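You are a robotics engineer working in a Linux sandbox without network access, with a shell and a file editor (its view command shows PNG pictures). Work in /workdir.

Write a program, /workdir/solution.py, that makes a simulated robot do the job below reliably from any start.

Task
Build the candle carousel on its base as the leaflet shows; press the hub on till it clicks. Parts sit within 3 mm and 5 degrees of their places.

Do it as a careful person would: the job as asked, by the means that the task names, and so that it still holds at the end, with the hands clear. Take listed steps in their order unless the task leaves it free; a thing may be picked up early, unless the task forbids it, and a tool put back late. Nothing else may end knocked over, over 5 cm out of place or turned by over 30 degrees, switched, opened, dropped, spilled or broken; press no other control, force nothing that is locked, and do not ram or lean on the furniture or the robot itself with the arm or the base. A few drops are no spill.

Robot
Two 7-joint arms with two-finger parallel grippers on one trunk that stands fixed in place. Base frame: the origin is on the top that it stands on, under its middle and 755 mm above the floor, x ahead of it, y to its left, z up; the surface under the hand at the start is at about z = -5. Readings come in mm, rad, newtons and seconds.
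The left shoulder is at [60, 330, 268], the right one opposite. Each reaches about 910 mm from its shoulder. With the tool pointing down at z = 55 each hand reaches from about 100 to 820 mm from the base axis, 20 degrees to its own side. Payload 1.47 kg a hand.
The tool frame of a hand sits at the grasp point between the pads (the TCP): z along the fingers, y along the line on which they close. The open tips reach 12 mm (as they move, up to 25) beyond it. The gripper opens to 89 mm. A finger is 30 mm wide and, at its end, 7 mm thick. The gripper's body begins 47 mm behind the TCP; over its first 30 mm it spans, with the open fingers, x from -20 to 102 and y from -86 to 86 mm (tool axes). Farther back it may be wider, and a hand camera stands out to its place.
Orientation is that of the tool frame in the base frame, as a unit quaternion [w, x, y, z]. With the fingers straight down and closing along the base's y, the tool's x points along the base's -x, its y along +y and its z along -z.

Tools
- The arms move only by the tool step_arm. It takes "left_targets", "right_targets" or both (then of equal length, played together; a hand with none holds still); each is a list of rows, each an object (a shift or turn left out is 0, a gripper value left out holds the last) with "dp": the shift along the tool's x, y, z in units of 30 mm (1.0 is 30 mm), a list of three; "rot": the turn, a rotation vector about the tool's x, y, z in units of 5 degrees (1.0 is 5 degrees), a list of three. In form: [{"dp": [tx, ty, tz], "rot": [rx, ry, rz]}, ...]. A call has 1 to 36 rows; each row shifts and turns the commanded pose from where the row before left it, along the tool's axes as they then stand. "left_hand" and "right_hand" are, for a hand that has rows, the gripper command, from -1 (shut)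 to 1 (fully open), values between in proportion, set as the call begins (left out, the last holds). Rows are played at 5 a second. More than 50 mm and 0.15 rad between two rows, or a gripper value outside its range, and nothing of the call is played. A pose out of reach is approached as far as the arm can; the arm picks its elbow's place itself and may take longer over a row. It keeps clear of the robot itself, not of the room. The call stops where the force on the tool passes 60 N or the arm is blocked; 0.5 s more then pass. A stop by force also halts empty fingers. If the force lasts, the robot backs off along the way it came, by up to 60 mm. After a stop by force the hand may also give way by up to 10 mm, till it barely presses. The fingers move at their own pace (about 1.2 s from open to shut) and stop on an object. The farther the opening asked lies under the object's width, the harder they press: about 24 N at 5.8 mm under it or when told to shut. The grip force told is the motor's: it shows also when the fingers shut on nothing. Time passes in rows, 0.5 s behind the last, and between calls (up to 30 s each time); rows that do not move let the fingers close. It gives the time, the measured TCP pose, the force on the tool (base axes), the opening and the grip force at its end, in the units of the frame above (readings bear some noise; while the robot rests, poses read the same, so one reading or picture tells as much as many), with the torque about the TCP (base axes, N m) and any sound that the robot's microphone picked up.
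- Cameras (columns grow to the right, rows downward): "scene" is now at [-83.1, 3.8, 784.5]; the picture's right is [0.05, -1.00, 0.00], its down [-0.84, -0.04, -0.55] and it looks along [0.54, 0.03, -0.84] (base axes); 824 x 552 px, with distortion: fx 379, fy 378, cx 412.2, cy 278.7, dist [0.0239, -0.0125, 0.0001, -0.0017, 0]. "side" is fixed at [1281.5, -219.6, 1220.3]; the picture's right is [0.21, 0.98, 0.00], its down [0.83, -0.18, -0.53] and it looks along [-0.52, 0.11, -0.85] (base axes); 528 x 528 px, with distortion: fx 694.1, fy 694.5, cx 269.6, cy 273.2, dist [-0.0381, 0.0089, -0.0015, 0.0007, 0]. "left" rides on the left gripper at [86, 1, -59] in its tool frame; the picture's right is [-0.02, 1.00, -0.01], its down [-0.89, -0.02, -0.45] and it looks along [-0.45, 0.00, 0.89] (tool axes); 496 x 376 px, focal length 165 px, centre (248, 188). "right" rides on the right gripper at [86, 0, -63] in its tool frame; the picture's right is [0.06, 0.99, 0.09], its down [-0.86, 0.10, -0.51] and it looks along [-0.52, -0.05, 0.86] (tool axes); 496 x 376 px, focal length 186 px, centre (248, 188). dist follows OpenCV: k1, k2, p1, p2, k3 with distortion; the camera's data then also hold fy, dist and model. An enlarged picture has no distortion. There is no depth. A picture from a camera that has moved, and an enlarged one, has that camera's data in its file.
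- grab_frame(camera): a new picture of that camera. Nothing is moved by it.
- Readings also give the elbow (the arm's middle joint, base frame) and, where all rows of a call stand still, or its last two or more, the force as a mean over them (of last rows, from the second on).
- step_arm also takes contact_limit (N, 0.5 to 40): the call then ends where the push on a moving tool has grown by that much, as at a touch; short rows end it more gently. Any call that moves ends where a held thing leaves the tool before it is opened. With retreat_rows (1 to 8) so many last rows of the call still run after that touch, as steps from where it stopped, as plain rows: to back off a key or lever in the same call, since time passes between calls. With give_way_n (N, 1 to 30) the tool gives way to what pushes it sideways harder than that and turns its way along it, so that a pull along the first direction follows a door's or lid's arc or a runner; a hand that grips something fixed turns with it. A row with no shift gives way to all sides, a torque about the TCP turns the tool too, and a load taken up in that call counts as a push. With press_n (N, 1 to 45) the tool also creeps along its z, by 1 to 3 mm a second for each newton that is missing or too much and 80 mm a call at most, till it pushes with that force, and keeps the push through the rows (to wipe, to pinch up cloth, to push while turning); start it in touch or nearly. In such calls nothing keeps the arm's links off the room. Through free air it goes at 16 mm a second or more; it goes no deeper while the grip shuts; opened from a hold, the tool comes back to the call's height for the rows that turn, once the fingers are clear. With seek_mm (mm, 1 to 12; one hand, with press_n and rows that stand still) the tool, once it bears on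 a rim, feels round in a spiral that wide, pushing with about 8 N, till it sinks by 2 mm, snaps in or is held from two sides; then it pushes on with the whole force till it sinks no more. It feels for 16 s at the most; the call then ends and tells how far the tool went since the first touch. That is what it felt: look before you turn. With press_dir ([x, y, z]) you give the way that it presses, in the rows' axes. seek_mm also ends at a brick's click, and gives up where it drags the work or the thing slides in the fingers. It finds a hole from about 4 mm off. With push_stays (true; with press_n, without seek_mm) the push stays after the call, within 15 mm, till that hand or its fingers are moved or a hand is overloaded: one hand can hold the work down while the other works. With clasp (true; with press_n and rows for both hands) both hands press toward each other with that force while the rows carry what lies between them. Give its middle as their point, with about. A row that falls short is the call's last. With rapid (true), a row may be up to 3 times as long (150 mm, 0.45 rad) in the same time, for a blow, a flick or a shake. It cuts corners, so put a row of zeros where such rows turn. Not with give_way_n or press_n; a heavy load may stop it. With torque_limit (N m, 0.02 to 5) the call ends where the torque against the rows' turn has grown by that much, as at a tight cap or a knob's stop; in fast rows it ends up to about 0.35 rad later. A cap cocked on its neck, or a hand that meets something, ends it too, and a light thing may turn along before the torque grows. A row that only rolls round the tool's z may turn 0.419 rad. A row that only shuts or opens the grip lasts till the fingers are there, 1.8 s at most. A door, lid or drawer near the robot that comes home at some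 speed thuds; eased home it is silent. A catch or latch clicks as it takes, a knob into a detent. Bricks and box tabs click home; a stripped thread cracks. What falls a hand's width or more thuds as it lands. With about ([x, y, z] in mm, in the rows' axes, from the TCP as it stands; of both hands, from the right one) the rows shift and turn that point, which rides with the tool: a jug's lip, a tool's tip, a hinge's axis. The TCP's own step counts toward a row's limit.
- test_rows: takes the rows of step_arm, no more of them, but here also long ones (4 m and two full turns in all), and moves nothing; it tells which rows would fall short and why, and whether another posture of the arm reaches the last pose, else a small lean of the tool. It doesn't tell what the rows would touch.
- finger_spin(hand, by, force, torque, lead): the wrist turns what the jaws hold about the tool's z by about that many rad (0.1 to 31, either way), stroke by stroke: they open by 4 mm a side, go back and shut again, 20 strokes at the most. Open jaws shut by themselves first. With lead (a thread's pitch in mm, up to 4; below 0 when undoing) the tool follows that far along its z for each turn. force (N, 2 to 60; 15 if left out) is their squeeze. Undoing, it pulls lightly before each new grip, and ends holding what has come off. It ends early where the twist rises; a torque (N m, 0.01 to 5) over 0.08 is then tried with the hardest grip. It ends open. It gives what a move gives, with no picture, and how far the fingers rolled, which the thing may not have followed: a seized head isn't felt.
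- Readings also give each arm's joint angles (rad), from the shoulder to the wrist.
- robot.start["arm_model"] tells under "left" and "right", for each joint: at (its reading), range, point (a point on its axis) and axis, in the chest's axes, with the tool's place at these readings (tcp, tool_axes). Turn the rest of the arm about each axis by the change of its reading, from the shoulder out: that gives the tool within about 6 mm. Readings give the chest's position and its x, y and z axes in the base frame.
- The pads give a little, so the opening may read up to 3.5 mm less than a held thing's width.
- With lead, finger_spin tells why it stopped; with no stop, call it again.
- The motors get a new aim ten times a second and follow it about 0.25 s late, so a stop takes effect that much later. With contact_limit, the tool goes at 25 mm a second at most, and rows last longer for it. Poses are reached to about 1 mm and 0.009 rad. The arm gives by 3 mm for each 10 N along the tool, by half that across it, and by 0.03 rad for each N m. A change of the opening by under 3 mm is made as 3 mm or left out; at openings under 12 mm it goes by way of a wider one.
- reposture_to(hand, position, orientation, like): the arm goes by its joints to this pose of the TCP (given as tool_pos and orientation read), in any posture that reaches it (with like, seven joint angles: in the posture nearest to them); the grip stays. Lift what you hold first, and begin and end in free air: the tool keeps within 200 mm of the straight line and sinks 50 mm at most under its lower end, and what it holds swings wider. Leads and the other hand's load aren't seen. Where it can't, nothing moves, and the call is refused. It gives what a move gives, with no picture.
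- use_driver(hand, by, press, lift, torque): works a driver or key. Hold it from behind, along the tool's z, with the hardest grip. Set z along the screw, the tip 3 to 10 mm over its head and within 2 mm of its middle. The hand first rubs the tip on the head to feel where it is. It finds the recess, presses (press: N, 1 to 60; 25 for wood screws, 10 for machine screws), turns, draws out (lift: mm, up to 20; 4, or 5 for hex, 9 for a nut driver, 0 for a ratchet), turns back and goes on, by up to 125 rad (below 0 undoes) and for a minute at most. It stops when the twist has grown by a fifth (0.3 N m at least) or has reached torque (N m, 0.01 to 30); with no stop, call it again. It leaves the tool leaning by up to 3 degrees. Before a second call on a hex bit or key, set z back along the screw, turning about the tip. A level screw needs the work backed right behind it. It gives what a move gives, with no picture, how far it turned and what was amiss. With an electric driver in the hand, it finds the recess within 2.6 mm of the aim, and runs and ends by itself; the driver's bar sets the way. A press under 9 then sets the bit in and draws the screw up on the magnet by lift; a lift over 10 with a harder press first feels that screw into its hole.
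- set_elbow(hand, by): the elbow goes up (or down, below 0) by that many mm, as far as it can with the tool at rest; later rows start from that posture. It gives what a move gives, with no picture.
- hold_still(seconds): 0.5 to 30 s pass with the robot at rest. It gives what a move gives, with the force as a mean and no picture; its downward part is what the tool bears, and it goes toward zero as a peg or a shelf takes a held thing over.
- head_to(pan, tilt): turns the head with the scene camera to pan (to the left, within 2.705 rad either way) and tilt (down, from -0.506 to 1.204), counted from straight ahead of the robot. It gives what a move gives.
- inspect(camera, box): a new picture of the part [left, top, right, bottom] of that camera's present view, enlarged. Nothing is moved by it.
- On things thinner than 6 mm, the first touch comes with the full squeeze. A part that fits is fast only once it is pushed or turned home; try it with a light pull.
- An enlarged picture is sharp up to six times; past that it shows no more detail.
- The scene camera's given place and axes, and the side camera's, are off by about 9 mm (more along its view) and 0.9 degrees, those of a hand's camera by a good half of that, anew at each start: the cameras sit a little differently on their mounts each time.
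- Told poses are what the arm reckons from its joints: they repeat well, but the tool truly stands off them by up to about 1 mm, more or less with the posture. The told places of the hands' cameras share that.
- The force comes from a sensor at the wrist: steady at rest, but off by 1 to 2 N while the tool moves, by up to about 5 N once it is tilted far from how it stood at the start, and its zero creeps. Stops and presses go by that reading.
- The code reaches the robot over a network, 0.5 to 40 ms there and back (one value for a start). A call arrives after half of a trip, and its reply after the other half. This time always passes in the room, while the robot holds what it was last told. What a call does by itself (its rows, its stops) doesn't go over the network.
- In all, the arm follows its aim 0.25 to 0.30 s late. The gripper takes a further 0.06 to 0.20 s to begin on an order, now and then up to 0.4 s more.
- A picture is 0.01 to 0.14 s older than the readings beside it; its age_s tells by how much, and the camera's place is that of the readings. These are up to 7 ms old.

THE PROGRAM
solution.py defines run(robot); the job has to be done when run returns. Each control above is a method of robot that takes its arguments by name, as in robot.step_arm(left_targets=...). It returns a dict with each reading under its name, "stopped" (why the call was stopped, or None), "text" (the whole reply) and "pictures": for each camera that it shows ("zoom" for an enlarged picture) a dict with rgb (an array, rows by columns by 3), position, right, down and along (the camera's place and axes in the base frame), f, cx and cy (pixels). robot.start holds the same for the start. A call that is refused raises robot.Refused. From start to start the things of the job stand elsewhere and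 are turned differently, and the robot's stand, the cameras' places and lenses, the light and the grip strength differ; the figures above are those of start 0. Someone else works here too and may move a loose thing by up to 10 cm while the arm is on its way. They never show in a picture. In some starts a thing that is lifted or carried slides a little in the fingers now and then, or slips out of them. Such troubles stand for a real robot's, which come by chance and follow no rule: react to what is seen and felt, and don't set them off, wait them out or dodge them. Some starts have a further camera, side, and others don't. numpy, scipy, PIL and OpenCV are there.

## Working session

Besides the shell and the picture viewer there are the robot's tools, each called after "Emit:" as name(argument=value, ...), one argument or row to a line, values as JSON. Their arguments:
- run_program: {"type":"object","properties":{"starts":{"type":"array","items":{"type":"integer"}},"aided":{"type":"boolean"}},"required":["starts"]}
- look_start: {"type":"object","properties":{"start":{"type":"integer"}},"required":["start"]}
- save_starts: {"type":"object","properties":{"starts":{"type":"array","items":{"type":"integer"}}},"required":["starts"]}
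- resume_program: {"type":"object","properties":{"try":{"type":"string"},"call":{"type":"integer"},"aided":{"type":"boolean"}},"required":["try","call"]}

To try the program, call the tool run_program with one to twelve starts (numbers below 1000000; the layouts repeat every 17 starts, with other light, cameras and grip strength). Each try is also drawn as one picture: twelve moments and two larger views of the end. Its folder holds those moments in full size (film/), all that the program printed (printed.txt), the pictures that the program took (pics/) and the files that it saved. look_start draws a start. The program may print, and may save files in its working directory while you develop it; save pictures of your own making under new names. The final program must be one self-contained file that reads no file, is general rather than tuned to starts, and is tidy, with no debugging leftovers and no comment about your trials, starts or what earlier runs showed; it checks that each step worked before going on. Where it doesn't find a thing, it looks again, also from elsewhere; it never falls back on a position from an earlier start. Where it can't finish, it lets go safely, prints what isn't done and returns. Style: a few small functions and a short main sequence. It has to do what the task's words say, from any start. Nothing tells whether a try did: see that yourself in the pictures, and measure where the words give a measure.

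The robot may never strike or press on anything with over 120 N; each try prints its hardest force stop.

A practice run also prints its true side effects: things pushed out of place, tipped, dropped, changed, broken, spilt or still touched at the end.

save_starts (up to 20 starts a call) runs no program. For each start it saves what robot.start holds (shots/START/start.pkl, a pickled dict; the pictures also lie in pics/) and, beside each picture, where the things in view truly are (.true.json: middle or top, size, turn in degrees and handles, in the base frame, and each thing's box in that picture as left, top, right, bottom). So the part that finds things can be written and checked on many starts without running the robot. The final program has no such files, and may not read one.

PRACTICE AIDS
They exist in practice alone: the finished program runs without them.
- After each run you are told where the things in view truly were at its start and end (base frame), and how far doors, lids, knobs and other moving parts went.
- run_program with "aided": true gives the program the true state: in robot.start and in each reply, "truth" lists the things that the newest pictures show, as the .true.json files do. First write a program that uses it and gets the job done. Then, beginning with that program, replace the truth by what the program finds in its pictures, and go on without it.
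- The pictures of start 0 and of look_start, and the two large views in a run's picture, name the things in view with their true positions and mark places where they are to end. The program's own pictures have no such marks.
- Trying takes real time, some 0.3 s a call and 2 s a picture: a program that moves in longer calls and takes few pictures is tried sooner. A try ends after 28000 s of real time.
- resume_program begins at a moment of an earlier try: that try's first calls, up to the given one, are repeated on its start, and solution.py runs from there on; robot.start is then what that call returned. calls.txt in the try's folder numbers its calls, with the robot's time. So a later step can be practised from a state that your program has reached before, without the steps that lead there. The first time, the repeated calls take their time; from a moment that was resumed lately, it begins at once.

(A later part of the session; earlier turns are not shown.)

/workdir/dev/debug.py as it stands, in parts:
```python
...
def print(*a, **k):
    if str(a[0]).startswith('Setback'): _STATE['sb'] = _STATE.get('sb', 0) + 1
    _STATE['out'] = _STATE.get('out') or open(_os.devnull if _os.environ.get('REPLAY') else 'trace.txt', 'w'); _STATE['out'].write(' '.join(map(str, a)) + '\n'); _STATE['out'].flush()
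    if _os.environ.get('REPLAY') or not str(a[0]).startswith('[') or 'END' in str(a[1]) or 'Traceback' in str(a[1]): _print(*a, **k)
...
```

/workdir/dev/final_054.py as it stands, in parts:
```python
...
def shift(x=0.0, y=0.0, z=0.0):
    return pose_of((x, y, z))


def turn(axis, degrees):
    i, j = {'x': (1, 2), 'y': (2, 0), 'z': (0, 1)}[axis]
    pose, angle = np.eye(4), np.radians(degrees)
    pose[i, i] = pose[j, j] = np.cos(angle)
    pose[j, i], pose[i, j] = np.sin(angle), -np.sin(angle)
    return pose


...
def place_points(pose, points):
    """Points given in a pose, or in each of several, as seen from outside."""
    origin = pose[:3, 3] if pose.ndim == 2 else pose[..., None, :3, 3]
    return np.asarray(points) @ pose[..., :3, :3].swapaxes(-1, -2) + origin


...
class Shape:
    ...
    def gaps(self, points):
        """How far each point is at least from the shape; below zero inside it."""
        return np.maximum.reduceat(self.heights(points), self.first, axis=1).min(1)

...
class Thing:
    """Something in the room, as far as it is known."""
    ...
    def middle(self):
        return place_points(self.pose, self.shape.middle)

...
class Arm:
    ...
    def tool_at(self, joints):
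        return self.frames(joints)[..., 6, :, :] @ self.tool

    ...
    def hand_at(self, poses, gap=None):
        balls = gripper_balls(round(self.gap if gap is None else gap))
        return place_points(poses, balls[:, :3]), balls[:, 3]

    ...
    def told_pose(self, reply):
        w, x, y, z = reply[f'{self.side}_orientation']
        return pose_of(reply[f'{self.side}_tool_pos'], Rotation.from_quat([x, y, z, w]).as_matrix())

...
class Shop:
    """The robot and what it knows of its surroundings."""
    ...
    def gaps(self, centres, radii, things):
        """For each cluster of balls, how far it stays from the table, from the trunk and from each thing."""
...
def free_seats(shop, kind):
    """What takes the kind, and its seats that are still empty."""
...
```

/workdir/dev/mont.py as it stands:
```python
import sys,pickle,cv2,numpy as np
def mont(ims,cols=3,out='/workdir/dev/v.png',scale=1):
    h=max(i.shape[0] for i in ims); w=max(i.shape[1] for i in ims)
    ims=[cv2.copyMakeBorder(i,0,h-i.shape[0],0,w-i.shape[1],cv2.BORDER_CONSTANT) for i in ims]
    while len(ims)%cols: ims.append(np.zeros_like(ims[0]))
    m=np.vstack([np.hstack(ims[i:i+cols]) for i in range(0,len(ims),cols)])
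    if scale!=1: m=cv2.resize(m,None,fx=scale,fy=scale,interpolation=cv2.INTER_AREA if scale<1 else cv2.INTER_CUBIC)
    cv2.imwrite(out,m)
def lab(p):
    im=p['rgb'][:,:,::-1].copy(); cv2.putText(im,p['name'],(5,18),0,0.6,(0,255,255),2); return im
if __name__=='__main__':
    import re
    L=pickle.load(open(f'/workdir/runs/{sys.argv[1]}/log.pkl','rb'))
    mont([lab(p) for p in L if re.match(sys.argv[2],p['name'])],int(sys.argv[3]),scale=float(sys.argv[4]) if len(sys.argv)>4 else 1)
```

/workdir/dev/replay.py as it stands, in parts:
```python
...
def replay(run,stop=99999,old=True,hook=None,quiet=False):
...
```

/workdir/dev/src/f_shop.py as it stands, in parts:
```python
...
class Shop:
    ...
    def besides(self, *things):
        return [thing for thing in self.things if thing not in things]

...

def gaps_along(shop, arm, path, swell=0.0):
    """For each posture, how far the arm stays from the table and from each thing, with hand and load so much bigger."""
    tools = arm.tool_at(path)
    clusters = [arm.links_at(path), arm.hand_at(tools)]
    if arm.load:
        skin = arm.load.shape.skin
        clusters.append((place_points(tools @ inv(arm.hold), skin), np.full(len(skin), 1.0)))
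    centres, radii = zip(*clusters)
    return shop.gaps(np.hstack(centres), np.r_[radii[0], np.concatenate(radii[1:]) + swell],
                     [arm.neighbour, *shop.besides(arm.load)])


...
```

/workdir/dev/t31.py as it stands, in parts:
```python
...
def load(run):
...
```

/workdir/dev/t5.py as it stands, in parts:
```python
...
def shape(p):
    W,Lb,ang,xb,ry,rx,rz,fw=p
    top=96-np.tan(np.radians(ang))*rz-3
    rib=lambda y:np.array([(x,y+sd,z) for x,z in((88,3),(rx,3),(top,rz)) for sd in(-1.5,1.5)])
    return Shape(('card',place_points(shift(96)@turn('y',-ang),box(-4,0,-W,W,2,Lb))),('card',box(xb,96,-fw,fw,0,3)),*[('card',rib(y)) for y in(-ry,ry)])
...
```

```bash
cd /workdir; D=runs/054_start390; ls $D; ls $D/film; ls $D/pics | grep png | tr '\n' ' ' | cut -c1-2500; echo; sed -n 135,260p $D/calls.txt | awk '{printf "%s:%s:%s ", $1,$2,substr($4,1,4)}'; cat dev/fpic.py
```

```text
calls.txt
film
film.png
pics
printed.txt
solution.py
00_0s.png
01_59s.png
02_75s.png
03_103s.png
04_155s.png
05_193s.png
06_228s.png
07_284s.png
08_355s.png
09_451s.png
10_529s.png
11_641s.png
000_left.png 000_right.png 000_scene.png 000_side.png 007_zoom.png 008_zoom.png 009_zoom.png 010_zoom.png 011_zoom.png 012_zoom.png 016_zoom.png 019_zoom.png 025_zoom.png 030_zoom.png 036_zoom.png 045_zoom.png 052_zoom.png 055_zoom.png 060_zoom.png 067_zoom.png 075_zoom.png 081_zoom.png 083_zoom.png 084_zoom.png 091_zoom.png 097_zoom.png 103_zoom.png 111_zoom.png 120_zoom.png 121_zoom.png 126_zoom.png 127_zoom.png 133_zoom.png 134_zoom.png 142_zoom.png 146_zoom.png 155_zoom.png 163_zoom.png 181_zoom.png 191_zoom.png 197_zoom.png 203_zoom.png 210_zoom.png 221_zoom.png 229_zoom.png 232_zoom.png 237_zoom.png 245_zoom.png 249_zoom.png 254_zoom.png 255_zoom.png 256_zoom.png 257_zoom.png 258_zoom.png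 259_zoom.png 260_zoom.png 261_zoom.png 262_zoom.png 268_zoom.png 277_zoom.png 281_zoom.png 291_zoom.png 299_zoom.png 302_zoom.png 306_zoom.png 310_zoom.png 315_zoom.png 322_zoom.png 325_zoom.png 331_zoom.png 335_zoom.png 340_zoom.png 345_zoom.png 350_zoom.png 356_zoom.png 361_zoom.png 364_zoom.png 369_zoom.png 375_zoom.png 382_zoom.png 385_zoom.png 392_zoom.png 395_zoom.png 403_zoom.png 407_zoom.png 414_zoom.png 

135:239.9:step 136:241.2:step 137:242.8:step 138:245.0:step 139:246.0:hold 140:246.0:insp 141:251.6:repo 142:253.3:repo 143:255.5:repo 144:256.5:repo 145:257.5:repo 146:258.9:repo 147:260.2:repo 148:261.2:repo 149:262.2:repo 150:264.5:repo 151:265.4:repo 152:266.3:repo 153:267.2:repo 154:268.4:repo 155:269.4:hold 156:269.4:insp 157:272.4:step 158:274.9:step 159:276.0:step 160:277.4:step 161:280.1:step 162:282.1:repo 163:284.4:step 164:285.4:hold 165:285.4:insp 166:286.9:repo 167:288.1:repo 168:289.2:repo 169:290.5:repo 170:291.5:hold 171:291.5:insp 172:298.3:step 173:300.2:repo 174:301.2:repo 175:302.2:hold 176:302.2:insp 177:305.8:step 178:307.5:step 179:308.7:step 180:311.0:step 181:313.2:step 182:314.3:hold 183:314.3:insp 184:318.3:repo 185:320.3:repo 186:322.3:repo 187:323.7:repo 188:325.0:repo 189:325.9:repo 190:326.8:repo 191:327.8:hold 192:328.8:hold 193:328.8:insp 194:329.2:step 195:331.1:repo 196:331.9:repo 197:332.9:repo 198:334.9:step 199:335.9:hold 200:335.9:insp 201:338.0:repo 202:339.0:hold 203:339.0:insp 204:341.6:repo 205:343.1:repo 206:344.7:repo 207:345.7:hold 208:345.7:insp 209:348.5:repo 210:350.4:repo 211:351.8:repo 212:353.1:repo 213:355.1:repo 214:356.1:hold 215:356.1:insp 216:358.3:repo 217:360.9:repo 218:361.9:hold 219:361.9:insp 220:378.8:repo 221:380.1:repo 222:381.7:repo 223:381.7:insp 224:381.8:insp 225:381.8:insp 226:381.8:insp 227:381.9:insp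 228:381.9:insp 229:381.9:insp 230:381.9:insp 231:381.9:insp 232:391.4:repo 233:392.5:repo 234:393.4:repo 235:395.2:repo 236:396.2:hold 237:396.2:insp 238:397.6:repo 239:398.8:repo 240:400.1:repo 241:401.3:repo 242:402.9:repo 243:404.4:repo 244:405.4:hold 245:405.4:insp 246:425.4:repo 247:426.4:hold 248:426.4:insp 249:427.9:repo 250:429.1:repo 251:430.3:repo 252:431.5:repo 253:432.7:repo 254:433.9:repo 255:435.3:repo 256:436.5:repo 257:437.5:hold 258:437.5:insp 259:451.1:repo 260:452.0:repo """fpic.py RUN cols scale call..: the inspect pictures of a run without logs, by call number"""
import sys,glob,cv2
from mont import mont
run=f'/workdir/runs/{sys.argv[1]}'
calls=[int(l.split()[0]) for l in open(run+'/calls.txt') if 'inspect' in l]
pics=sorted(glob.glob(run+'/pics/*_zoom.png'),key=lambda p:int(p.split('/')[-1].split('_')[0]))
print(len(calls),len(pics)); ims=[]
for c in sys.argv[4:]:
    im=cv2.imread(pics[calls.index(int(c))]); im=cv2.resize(im,(496,376),interpolation=cv2.INTER_AREA); cv2.putText(im,c,(4,18),0,.6,(0,255,255),2); ims.append(im)
mont(ims,int(sys.argv[2]),scale=float(sys.argv[3]))
```

View /workdir/runs/054_start390/film.png

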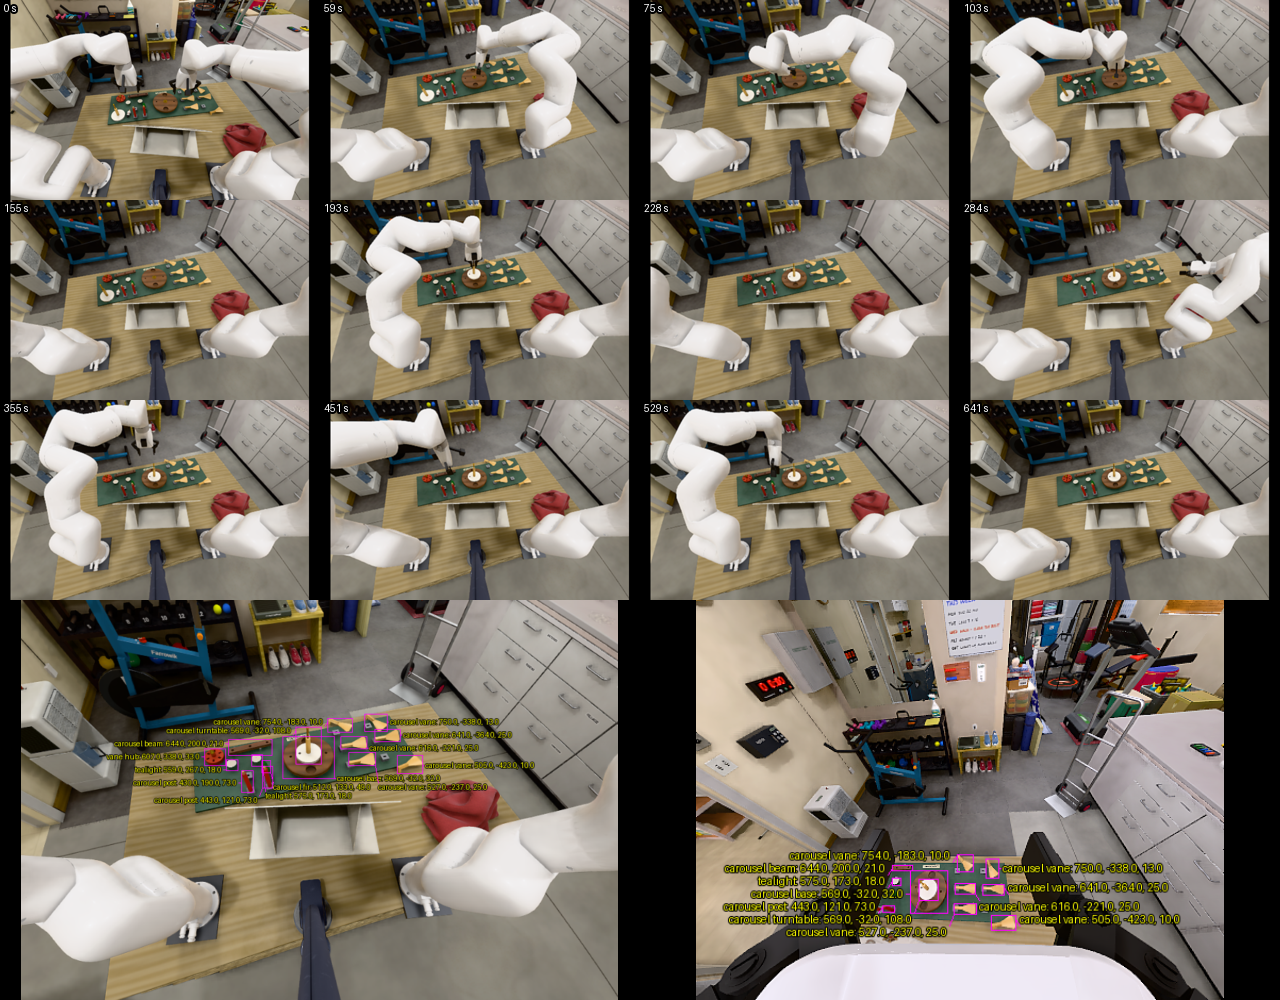

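```bash
cd /workdir/dev; D=../runs/054_start390; sed -n 104,136p $D/calls.txt | awk '{printf "%s:%s:%s ", $1,$2,substr($4,1,4)}'; C=$(awk '$4=="inspect" && $1>=118 && $1<=219 {printf "%s ", $1}' $D/calls.txt); echo; echo $C; python fpic.py 054_start390 4 0.7 $C
```

```text
104:195.8:step 105:199.7:step 106:200.7:hold 107:200.7:insp 108:200.7:insp 109:202.2:step 110:203.6:step 111:206.3:step 112:207.3:hold 113:207.3:insp 114:207.3:insp 115:209.6:repo 116:211.3:repo 117:212.3:repo 118:213.4:repo 119:215.1:step 120:216.1:hold 121:216.1:insp 122:217.8:repo 123:219.1:repo 124:220.1:hold 125:220.1:insp 126:225.4:step 127:227.9:repo 128:229.6:repo 129:232.0:repo 130:233.6:repo 131:234.5:repo 132:235.5:hold 133:235.5:insp 134:238.3:step 135:239.9:step 136:241.2:step 
121 125 133 140 156 165 171 176 183 193 200 203 208 215 219
82 82
```

View /workdir/dev/v.png

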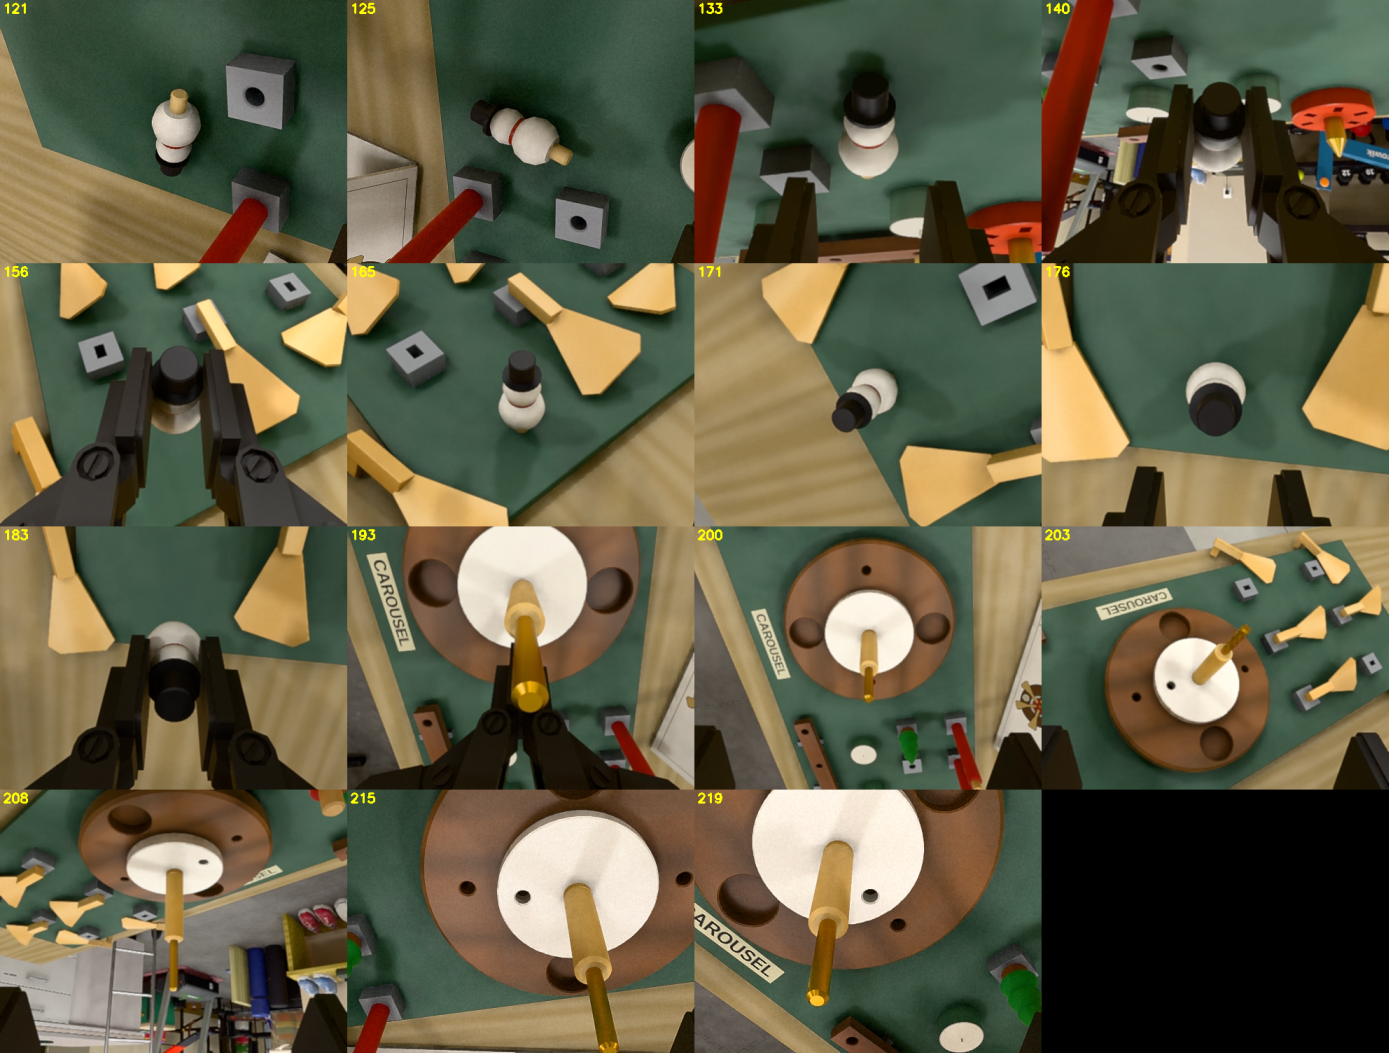

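```bash
cd /workdir; cat > solution.py <<'EOF'
import numpy as np, cv2
def run(robot):
    s = robot.start
    print({k: s[k] for k in s if k.startswith('right') or k in ('t', 'stopped')})
    print([l for l in s['text'].splitlines() if not l.startswith(('left', 'right', 'chest', 'head', 't:'))])
    a = robot.grab_frame(camera='right')['pictures']['right']['rgb']
    p = robot.grab_frame(camera='scene')['pictures']['scene']
    d = np.array(s['right_tool_pos']) - p['position']; z = d @ p['along']
    u, v = int(p['cx'] + p['f'] * (d @ p['right']) / z), int(p['cy'] + p['f'] * (d @ p['down']) / z)
    b = robot.inspect(camera='scene', box=[u - 69, v - 46, u + 69, v + 46])['pictures']['zoom']['rgb']
    ims = [a, cv2.resize(b, (561, 376))]
    p = robot.grab_frame(camera='side')['pictures']['side']
    d = np.array(s['right_tool_pos']) - p['position']; z = d @ p['along']
    u, v = int(p['cx'] + p['f'] * (d @ p['right']) / z), int(p['cy'] + p['f'] * (d @ p['down']) / z)
    ims.append(cv2.resize(robot.inspect(camera='side', box=[u - 55, v - 55, u + 55, v + 55])['pictures']['zoom']['rgb'], (376, 376)))
    cv2.imwrite('both.png', np.hstack(ims)[:, :, ::-1])
EOF
```

```text
(no output)
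```

Emit:
resume_program(
  try="054_start390",
  call=189,
)

```text
start 390: the program ran to its end; ended at 326 s after 5 calls; force stops 1, the hardest at 71 N; side effects: car snowman is still touched; picture: runs/055_start390/film.png
truly, at the start (base frame, mm): carousel base middle [569.0, -32.0, 32.0], turned 93.0 degrees; carousel turntable middle [442.0, 321.0, 76.0], turned 40.0 degrees; carousel fir middle [512.0, 133.0, 49.0], turned 100.0 degrees; carousel snowman middle [455.0, 245.0, 20.0], turned -92.0 degrees; tealight middle [575.0, 173.0, 18.0], turned -65.0 degrees; carousel post middle [443.0, 121.0, 73.0], turned 100.0 degrees; tealight middle [558.0, 267.0, 18.0], turned -63.0 degrees; carousel post middle [430.0, 190.0, 73.0], turned 101.0 degrees; carousel beam middle [644.0, 200.0, 21.0], turned -77.0 degrees; carousel vane middle [754.0, -183.0, 10.0], turned -125.0 degrees; carousel vane middle [616.0, -221.0, 25.0], turned -80.0 degrees; carousel vane middle [527.0, -237.0, 25.0], turned -80.0 degrees; carousel vane middle [750.0, -338.0, 13.0], turned -148.0 degrees; carousel vane middle [641.0, -364.0, 25.0], turned -80.0 degrees; carousel vane middle [505.0, -423.0, 10.0], turned -68.0 degrees; vane hub middle [607.0, 338.0, 33.0], turned 62.0 degrees
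truly, at the end (base frame, mm): carousel base middle [569.0, -32.0, 32.0], turned 93.0 degrees; carousel turntable middle [569.0, -32.0, 108.0], turned 93.0 degrees; carousel fir middle [512.0, 133.0, 49.0], turned 100.0 degrees; carousel snowman middle [578.0, 10.0, 158.0], turned -65.0 degrees; tealight middle [575.0, 173.0, 18.0], turned -65.0 degrees; carousel post middle [443.0, 121.0, 73.0], turned 100.0 degrees; tealight middle [559.0, 267.0, 18.0], turned -63.0 degrees; carousel post middle [430.0, 190.0, 73.0], turned 101.0 degrees; carousel beam middle [644.0, 200.0, 21.0], turned -77.0 degrees; carousel vane middle [754.0, -183.0, 10.0], turned -125.0 degrees; carousel vane middle [616.0, -221.0, 25.0], turned -80.0 degrees; carousel vane middle [527.0, -237.0, 25.0], turned -80.0 degrees; carousel vane middle [750.0, -338.0, 13.0], turned -148.0 degrees; carousel vane middle [641.0, -364.0, 25.0], turned -80.0 degrees; carousel vane middle [505.0, -423.0, 10.0], turned -68.0 degrees; vane hub middle [607.0, 338.0, 33.0], turned 62.0 degrees
{'stopped': None, 't': 325.9, 'right_tool_pos': [575.9, 13.9, 188.6], 'right_orientation': [0.037, 0.722, -0.683, 0.098], 'right_force': [0.9, -0.2, 1.1], 'right_moment': [0.07, 0.15, -0.02], 'right_finger_gap': 20.4, 'right_grasp_force': 27.9, 'right_joint angles': [0.674, 0.585, -0.017, 1.347, -0.206, 1.26, 2.243], 'right_elbow': [220.9, -201.9, 482.9]}
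['stops so far: 1, the hardest at 71 N']
```

Emit:
resume_program(
  try="054_start390",
  call=190,
)

```text
start 390: the program ran to its end; ended at 327 s after 5 calls; force stops 0; side effects: car snowman is still touched; picture: runs/056_start390/film.png
truly, at the start (base frame, mm): carousel base middle [569.0, -32.0, 32.0], turned 93.0 degrees; carousel turntable middle [442.0, 321.0, 76.0], turned 40.0 degrees; carousel fir middle [512.0, 133.0, 49.0], turned 100.0 degrees; carousel snowman middle [455.0, 245.0, 20.0], turned -92.0 degrees; tealight middle [575.0, 173.0, 18.0], turned -65.0 degrees; carousel post middle [443.0, 121.0, 73.0], turned 100.0 degrees; tealight middle [558.0, 267.0, 18.0], turned -63.0 degrees; carousel post middle [430.0, 190.0, 73.0], turned 101.0 degrees; carousel beam middle [644.0, 200.0, 21.0], turned -77.0 degrees; carousel vane middle [754.0, -183.0, 10.0], turned -125.0 degrees; carousel vane middle [616.0, -221.0, 25.0], turned -80.0 degrees; carousel vane middle [527.0, -237.0, 25.0], turned -80.0 degrees; carousel vane middle [750.0, -338.0, 13.0], turned -148.0 degrees; carousel vane middle [641.0, -364.0, 25.0], turned -80.0 degrees; carousel vane middle [505.0, -423.0, 10.0], turned -68.0 degrees; vane hub middle [607.0, 338.0, 33.0], turned 62.0 degrees
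truly, at the end (base frame, mm): carousel base middle [569.0, -32.0, 32.0], turned 93.0 degrees; carousel turntable middle [569.0, -32.0, 108.0], turned 93.0 degrees; carousel fir middle [512.0, 133.0, 49.0], turned 100.0 degrees; carousel snowman middle [567.0, 1.0, 98.0], turned -65.0 degrees; tealight middle [575.0, 173.0, 18.0], turned -65.0 degrees; carousel post middle [443.0, 121.0, 73.0], turned 100.0 degrees; tealight middle [559.0, 267.0, 18.0], turned -63.0 degrees; carousel post middle [430.0, 190.0, 73.0], turned 101.0 degrees; carousel beam middle [644.0, 200.0, 21.0], turned -77.0 degrees; carousel vane middle [754.0, -183.0, 10.0], turned -125.0 degrees; carousel vane middle [616.0, -221.0, 25.0], turned -80.0 degrees; carousel vane middle [527.0, -237.0, 25.0], turned -80.0 degrees; carousel vane middle [750.0, -338.0, 13.0], turned -148.0 degrees; carousel vane middle [641.0, -364.0, 25.0], turned -80.0 degrees; carousel vane middle [505.0, -423.0, 10.0], turned -68.0 degrees; vane hub middle [607.0, 338.0, 33.0], turned 62.0 degrees
{'stopped': None, 't': 326.8, 'right_tool_pos': [566.5, 7.0, 127.2], 'right_orientation': [0.087, 0.724, -0.678, 0.091], 'right_force': [0.1, -0.1, 0.6], 'right_moment': [0.05, 0.03, 0.01], 'right_finger_gap': 20.4, 'right_grasp_force': 27.9, 'right_joint angles': [0.677, 0.684, -0.021, 1.351, -0.204, 1.258, 2.243], 'right_elbow': [236.9, -188.9, 461.9]}
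['stops so far: 1, the hardest at 71 N']
```

```bash
cd /workdir; D=runs/054_start390; sed -n 1,104p $D/calls.txt | awk '{printf "%s:%.1f:%s ", $1,$2-p,substr($4,1,4); p=$2}'; echo; cd runs; grep -h -A3 'Setback: the \(snowman\|fir\|post\|tealight\) has slipped' 0[2-5]*/trace.txt | grep 'study\|Setback\|Stopped' | cut -c1-150
```

```text
1:2.4:repo 2:2.2:repo 3:2.1:repo 4:2.0:repo 5:1.1:head 6:0.0:insp 7:0.1:insp 8:0.0:insp 9:0.1:insp 10:0.0:insp 11:0.0:insp 12:32.6:repo 13:1.0:hold 14:0.0:insp 15:2.8:repo 16:1.0:hold 17:0.0:insp 18:5.1:repo 19:1.7:repo 20:1.7:repo 21:1.0:hold 22:0.0:insp 23:2.6:repo 24:1.7:repo 25:1.0:hold 26:0.0:insp 27:1.6:repo 28:1.1:repo 29:1.8:repo 30:1.0:hold 31:0.0:insp 32:2.3:repo 33:1.6:repo 34:2.3:repo 35:1.6:repo 36:1.5:repo 37:1.0:hold 38:0.0:insp 39:3.5:repo 40:2.3:repo 41:2.5:repo 42:1.0:hold 43:0.0:insp 44:3.4:repo 45:1.0:hold 46:0.0:insp 47:5.0:repo 48:2.8:repo 49:1.0:hold 50:0.0:insp 51:2.2:repo 52:1.5:repo 53:1.1:repo 54:1.1:repo 55:1.0:hold 56:0.0:insp 57:2.1:repo 58:1.7:repo 59:1.8:repo 60:1.8:repo 61:1.0:hold 62:0.0:insp 63:2.6:repo 64:1.5:repo 65:2.4:repo 66:1.0:hold 67:0.0:insp 68:3.0:repo 69:0.0:insp 70:0.2:insp 71:28.7:repo 72:1.1:repo 73:1.0:repo 74:0.9:repo 75:1.0:hold 76:0.0:insp 77:1.3:repo 78:1.0:repo 79:1.2:repo 80:1.0:hold 81:0.0:insp 82:6.1:step 83:1.4:repo 84:1.4:repo 85:1.0:hold 86:0.0:insp 87:2.8:step 88:1.6:step 89:1.1:step 90:1.6:step 91:2.2:step 92:1.0:hold 93:0.0:insp 94:3.1:repo 95:1.0:repo 96:0.9:repo 97:1.2:repo 98:1.1:repo 99:1.1:repo 100:1.0:hold 101:0.0:insp 102:0.0:insp 103:1.7:step 104:0.8:step 
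Setback: the tealight has slipped out of the fingers.
[283] study tealight [540.4 128.3  27.3] ypr[-168.5   88.4 -180. ] s0.75 -> tealight [544.5 206.8  18.3] ypr[-46.3   0.6   0. ] s0.78 2.2s
Setback: the snowman has slipped out of the fingers.
[187] study snowman [583.3 -56.7  83.2] ypr[92.3 -0.8 -1.4] s0.71 -> None 10.6s
Setback: the tealight has slipped out of the fingers.
[272] study tealight [374.  233.8  18.1] ypr[-53.1   1.1  -0. ] s0.70 -> tealight [373.7 233.5  18.5] ypr[22.2  2.6  0. ] s0.62 5.1s
Setback: the fir has slipped out of the fingers.
[265] study fir [ 534.9 -130.    90.5] ypr[-163.     1.    -0.1] s0.77 -> fir [537.6 -86.8  54.9] ypr[-146.1   83.9 -180. ] s0.74 11.5s
Setback: the post has slipped out of the fingers.
[458] study post [461.   78.6  77.2] ypr[-123.3    0.2    0. ] s0.87 -> post [461.6  78.3  77.4] ypr[-145.4    0.1    0. ] s0.86 2.3s
Setback: the fir has slipped out of the fingers.
[245] study fir [434.4  58.6  41.5] ypr[154.2   0.9  -0.5] s0.81 -> fir [484.1  30.8  46.1] ypr[54.6  0.5  0. ] s0.79 2.7s
Setback: the post has slipped out of the fingers.
[450] study post [425.7  73.8  66.9] ypr[-104.7   -0.8   15. ] s0.84 -> post [330.9  83.   12.8] ypr[-7.4 80.5  0. ] s0.85 1.9s
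Setback: the fir has slipped out of the fingers.
[312] study fir [476.8   4.7  40.2] ypr[-45.3  -0.1   0.2] s0.68 -> fir [473.3  -6.   45.5] ypr[99.8  0.2  0. ] s0.78 2.0s
Setback: the snowman has slipped out of the fingers.
[181] study snowman [245.3 215.   33.4] ypr[-179.8   -0.1    0.1] s0.62 -> snowman [280.3 137.   17.7] ypr[-65.5  76.   -0. ] s0.72 1.9s
Setback: the snowman has slipped out of the fingers.
[158] study snowman [554.6 -89.2  80.7] ypr[-42.2  -8.8   0.3] s0.76 -> None 11.7s
[176] study snowman [552.9  84.8  21.5] ypr[ 84.2  84.3 180. ] s0.72 -> snowman [554.4  84.2  21.3] ypr[ 83.9  83.9 180. ] s0.73 2.3s
```

Emit:
resume_program(
  try="054_start390",
  call=149,
)

```text
start 390: the program ran to its end; ended at 262 s after 5 calls; force stops 1, the hardest at 71 N; side effects: car rotor is still touched; car snowman is still touched; picture: runs/057_start390/film.png
truly, at the start (base frame, mm): carousel base middle [569.0, -32.0, 32.0], turned 93.0 degrees; carousel turntable middle [442.0, 321.0, 76.0], turned 40.0 degrees; carousel fir middle [512.0, 133.0, 49.0], turned 100.0 degrees; carousel snowman middle [455.0, 245.0, 20.0], turned -92.0 degrees; tealight middle [575.0, 173.0, 18.0], turned -65.0 degrees; carousel post middle [443.0, 121.0, 73.0], turned 100.0 degrees; tealight middle [558.0, 267.0, 18.0], turned -63.0 degrees; carousel post middle [430.0, 190.0, 73.0], turned 101.0 degrees; carousel beam middle [644.0, 200.0, 21.0], turned -77.0 degrees; carousel vane middle [754.0, -183.0, 10.0], turned -125.0 degrees; carousel vane middle [616.0, -221.0, 25.0], turned -80.0 degrees; carousel vane middle [527.0, -237.0, 25.0], turned -80.0 degrees; carousel vane middle [750.0, -338.0, 13.0], turned -148.0 degrees;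 carousel vane middle [641.0, -364.0, 25.0], turned -80.0 degrees; carousel vane middle [505.0, -423.0, 10.0], turned -68.0 degrees; vane hub middle [607.0, 338.0, 33.0], turned 62.0 degrees
truly, at the end (base frame, mm): carousel base middle [569.0, -32.0, 32.0], turned 93.0 degrees; carousel turntable middle [572.0, -29.0, 108.0], turned 93.0 degrees; carousel fir middle [512.0, 133.0, 49.0], turned 100.0 degrees; carousel snowman middle [579.0, 11.0, 165.0], turned 150.0 degrees; tealight middle [575.0, 173.0, 18.0], turned -65.0 degrees; carousel post middle [443.0, 121.0, 73.0], turned 100.0 degrees; tealight middle [558.0, 267.0, 18.0], turned -63.0 degrees; carousel post middle [430.0, 190.0, 73.0], turned 101.0 degrees; carousel beam middle [644.0, 200.0, 21.0], turned -77.0 degrees; carousel vane middle [754.0, -183.0, 10.0], turned -125.0 degrees; carousel vane middle [616.0, -221.0, 25.0], turned -80.0 degrees; carousel vane middle [527.0, -237.0, 25.0], turned -80.0 degrees; carousel vane middle [750.0, -338.0, 13.0], turned -148.0 degrees; carousel vane middle [641.0, -364.0, 25.0], turned -80.0 degrees; carousel vane middle [505.0, -423.0, 10.0], turned -68.0 degrees; vane hub middle [607.0, 338.0, 33.0], turned 62.0 degrees
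{'stopped': 'stopped (right hand): the force on the tool passed its limit at 71 N (the readings are from after the stop); the commanded pose is now the measured one', 't': 262.2, 'right_tool_pos': [578.8, -8.4, 185.7], 'right_orientation': [-0.408, 0.536, 0.617, 0.405], 'right_force': [-1.8, -1.3, 3.7], 'right_moment': [-0.09, 0.03, -0.09], 'right_finger_gap': 20.7, 'right_grasp_force': 27.9, 'right_joint angles': [0.162, 0.508, 0.061, 1.834, 1.388, 1.213, -2.351], 'right_elbow': [244.9, -296.9, 498.9]}
['stops so far: 1, the hardest at 71 N', 'stopped (right hand): the force on the tool passed its limit at 71 N (the readings are from after the stop); the commanded pose is now the measured one']
```

```bash
cd /workdir/dev; cp final_054.py ../solution.py; cat > t60.py <<'EOF'
import glob,pickle,types
exec(''.join(open(f).read() for f in sorted(glob.glob('src/*.py'))))
np.set_printoptions(precision=1,suppress=True,linewidth=200)
start=pickle.load(open('../runs/053_start383/log00.pk','rb'))
robot=types.SimpleNamespace(start=start,Refused=Exception)
shop=Shop(robot); arm=shop.arms[0]
base=Thing('base',shift(569,-32,0)@turn('z',93)); base.pose=shift(z=32-base.middle[2])@base.pose; shop.floor=base.pose[2,3]
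shop.things=[base]; par,seats=free_seats(shop,'turntable'); tt=Thing('turntable',base.pose@seats[0]); print(tt.middle, place_points(tt.pose,tt.shape.corners)[:,2].max())
pose=arm.told_pose({'right_tool_pos':[578.8,-8.4,185.7],'right_orientation':[-0.408,0.536,0.617,0.405]})
for gap in 21,30:
    print(gap, shop.gaps(*arm.hand_at(np.array([shift(z=-d)@pose for d in (0,3,6,10,20)]),gap),[tt])[:,-1])
print('spindle top in tool', place_points(inv(pose),[(569,-32,place_points(tt.pose,tt.shape.corners)[:,2].max())]))
q=np.array([0.162,0.508,0.061,1.834,1.388,1.213,-2.351])
for d in np.arange(-.04,.15,.02):
    p=pose@inv(arm.tool_at(q))@arm.tool_at(q+[0,d,0,0,0,0,0]); print(round(d,2),p[:3,3],shop.gaps(*arm.hand_at(p[None],21),[tt])[:,-1])
EOF
python t60.py
```

```text
[569.  -32.  104.5] 172.5
21 [ 3.8  1.7  1.3  1.3 -2.7]
30 [4.8 2.9 2.8 2.8 1.7]
spindle top in tool [[-19.3 -12.8 -17. ]]
-0.04 [581.6  -8.  208.3] [23.1]
-0.02 [580.3  -8.2 197. ] [12.1]
0.0 [578.8  -8.4 185.7] [3.8]
0.02 [577.1  -8.7 174.4] [1.7]
0.04 [575.1  -9.  163.2] [0.7]
0.06 [572.9  -9.3 152.1] [2.7]
0.08 [570.5  -9.7 140.9] [4.5]
0.1 [567.9 -10.1 129.8] [2.9]
0.12 [565.1 -10.6 118.8] [1.5]
0.14 [562.  -11.1 107.9] [-1.1]
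```

```bash
cd /workdir/dev; cat replay.py; grep -n "def string_of_balls" -A6 src/*.py
```

```text
"""replay.py RUN [stop_call]: runs the current code against the recorded replies; leaves shop in G['SHOP']"""
import sys,os,glob,pickle,cv2,numpy as np
os.environ['REPLAY']='1'
class Stop(BaseException): pass
def records(run):
    if os.path.exists(f'/workdir/runs/{run}/log.pkl'): return pickle.load(open(f'/workdir/runs/{run}/log.pkl','rb'))
    L=[]
    for p in sorted(glob.glob(f'/workdir/runs/{run}/log*.pk')):
        with open(p,'rb') as f:
            while f.peek(1): L.append(pickle.load(f))
    return L[0],L[1:]
def decode(rep):
    return dict(rep,pictures={c:dict(p,rgb=cv2.imdecode(p['rgb'],1)) for c,p in rep['pictures'].items()})
class Fake:
    class Refused(Exception): pass
    def __init__(s,run,stop): s.start,s.log=records(run); s.i=0; s.n=0; s.stop=stop
    def __getattr__(s,n):
        def call(**k):
            if s.i>=len(s.log) or s.n>=s.stop: raise Stop('end')
            name,kw,rep=s.log[s.i]
            if name!=n: raise Stop(f'diverged at {s.n}: {n} vs recorded {name}')
            s.i+=1
            if isinstance(rep,tuple): raise s.Refused(*rep)
            s.n+=1; return decode(rep)
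        return call
def replay(run,stop=99999,old=True,hook=None,quiet=False):
    os.makedirs('/workdir/runs/replay',exist_ok=True); os.chdir('/workdir/runs/replay')
    os.system('rm -f *.jpg')
    G={}
    if old: src=open(f'/workdir/runs/{run}/solution.py').read()
    else: src=''.join(open(f).read() for f in sorted(glob.glob('/workdir/dev/src/*.py')))+open('/workdir/dev/debug.py').read()
    if quiet: os.environ['NOPIC']='1'; G['print']=lambda *a,**k:None
    exec(compile(src,'solution','exec'),G)
    S=G['Shop']
    def Shop(r): G['SHOP']=S(r); return G['SHOP']
    G['Shop']=Shop
    if hook: hook(G)
    try: G['_run'](G['_Spy'](Fake(run,stop)))
    except Stop as e: print('STOP',e)
    return G
if __name__=='__main__': replay(sys.argv[1],int(sys.argv[2]) if len(sys.argv)>2 else 99999,len(sys.argv)<4)
src/a_geometry.py:218:def string_of_balls(start, end, radius, pitch=0.8):
src/a_geometry.py-219-    """Rows of centre and radius."""
src/a_geometry.py-220-    count = 1 + int(np.ceil(norm(np.subtract(end, start)) / radius / pitch))
src/a_geometry.py-221-    return np.c_[np.linspace(start, end, count), np.full(count, radius)]
```

```bash
cd /workdir/dev; cat > t61.py <<'EOF'
import sys,numpy as np
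from replay import *
out=[];thr=[];n=[0]
def hook(G):
    A=G['Arm']; sw=A.swing; sg=A.set_gap
    T=G['string_of_balls']((0,0,-50),(0,0,-12),8)
    def swing(arm,joints,target=None):
        shop=G['SHOP']; n[0]+=1
        if shop.things:
            g=G['gaps_along'](shop,arm,np.linspace(arm.joints,joints,13),10)+10
            if g.min()<6:
                k=g.min(0).argmin(); names=['table','trunk','arm']+[t.kind for t in shop.besides(arm.load)]
                out.append(f"{arm.load.kind[:4] if arm.load else '-'}/{names[k][:4]}:{g.min():.1f}@{g.min(1).argmin()}")
        return sw(arm,joints,target)
    def set_gap(arm,gap):
        shop=G['SHOP']; c=G['place_points'](arm.pose[None],T[:,:3]); th=shop.besides(arm.load)
        g=shop.gaps(c,T[:,3],th)[0,2:]
        if g.min()<6: thr.append(f"{arm.load.kind[:4] if arm.load else '-'}/{th[g.argmin()].kind[:4]}:{g.min():.1f}")
        return sg(arm,gap)
    A.swing=swing; A.set_gap=set_gap
replay(sys.argv[1],hook=hook,quiet=True)
print(sys.argv[1],n,'tight',' '.join(out),'\n  throat',' '.join(thr))
EOF
export OMP_NUM_THREADS=1 OPENBLAS_NUM_THREADS=1; printf '%s\n' 053_start383 053_start385 053_start386 053_start387 | timeout 570 xargs -P2 -n1 python t61.py
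```

```text
053_start383 [267] tight teal/turn:4.9@12 teal/turn:2.3@12 vane/hub:5.9@5 
  throat -/turn:-3.9 -/turn:-4.1 -/snow:1.6 -/snow:1.5 -/fir:-9.3 -/fir:-7.8 -/post:-3.8 -/post:-4.2 -/post:-3.5 -/post:-2.9 -/turn:-6.2 -/hub:1.2 -/hub:2.3
053_start385 [274] tight turn/arm:-0.5@0 teal/turn:5.0@12 teal/turn:5.0@12 teal/base:0.8@0 teal/turn:4.0@2 
  throat -/turn:-4.8 -/turn:-5.7 -/snow:2.1 -/snow:1.7 -/fir:-1.1 -/fir:-1.5 -/post:-4.8 -/post:-4.8 -/post:-3.5 -/post:-4.2 -/turn:-6.7 -/hub:2.1 -/hub:2.7
053_start386 [254] tight snow/turn:5.5@8 teal/turn:4.6@12 teal/turn:3.2@12 
  throat -/turn:-11.0 -/turn:-11.5 -/snow:1.7 -/snow:2.1 -/fir:-2.1 -/fir:-2.5 -/post:-4.1 -/post:-4.3 -/post:-4.2 -/post:-4.1 -/turn:-6.3 -/hub:-2.7 -/hub:-2.7
```

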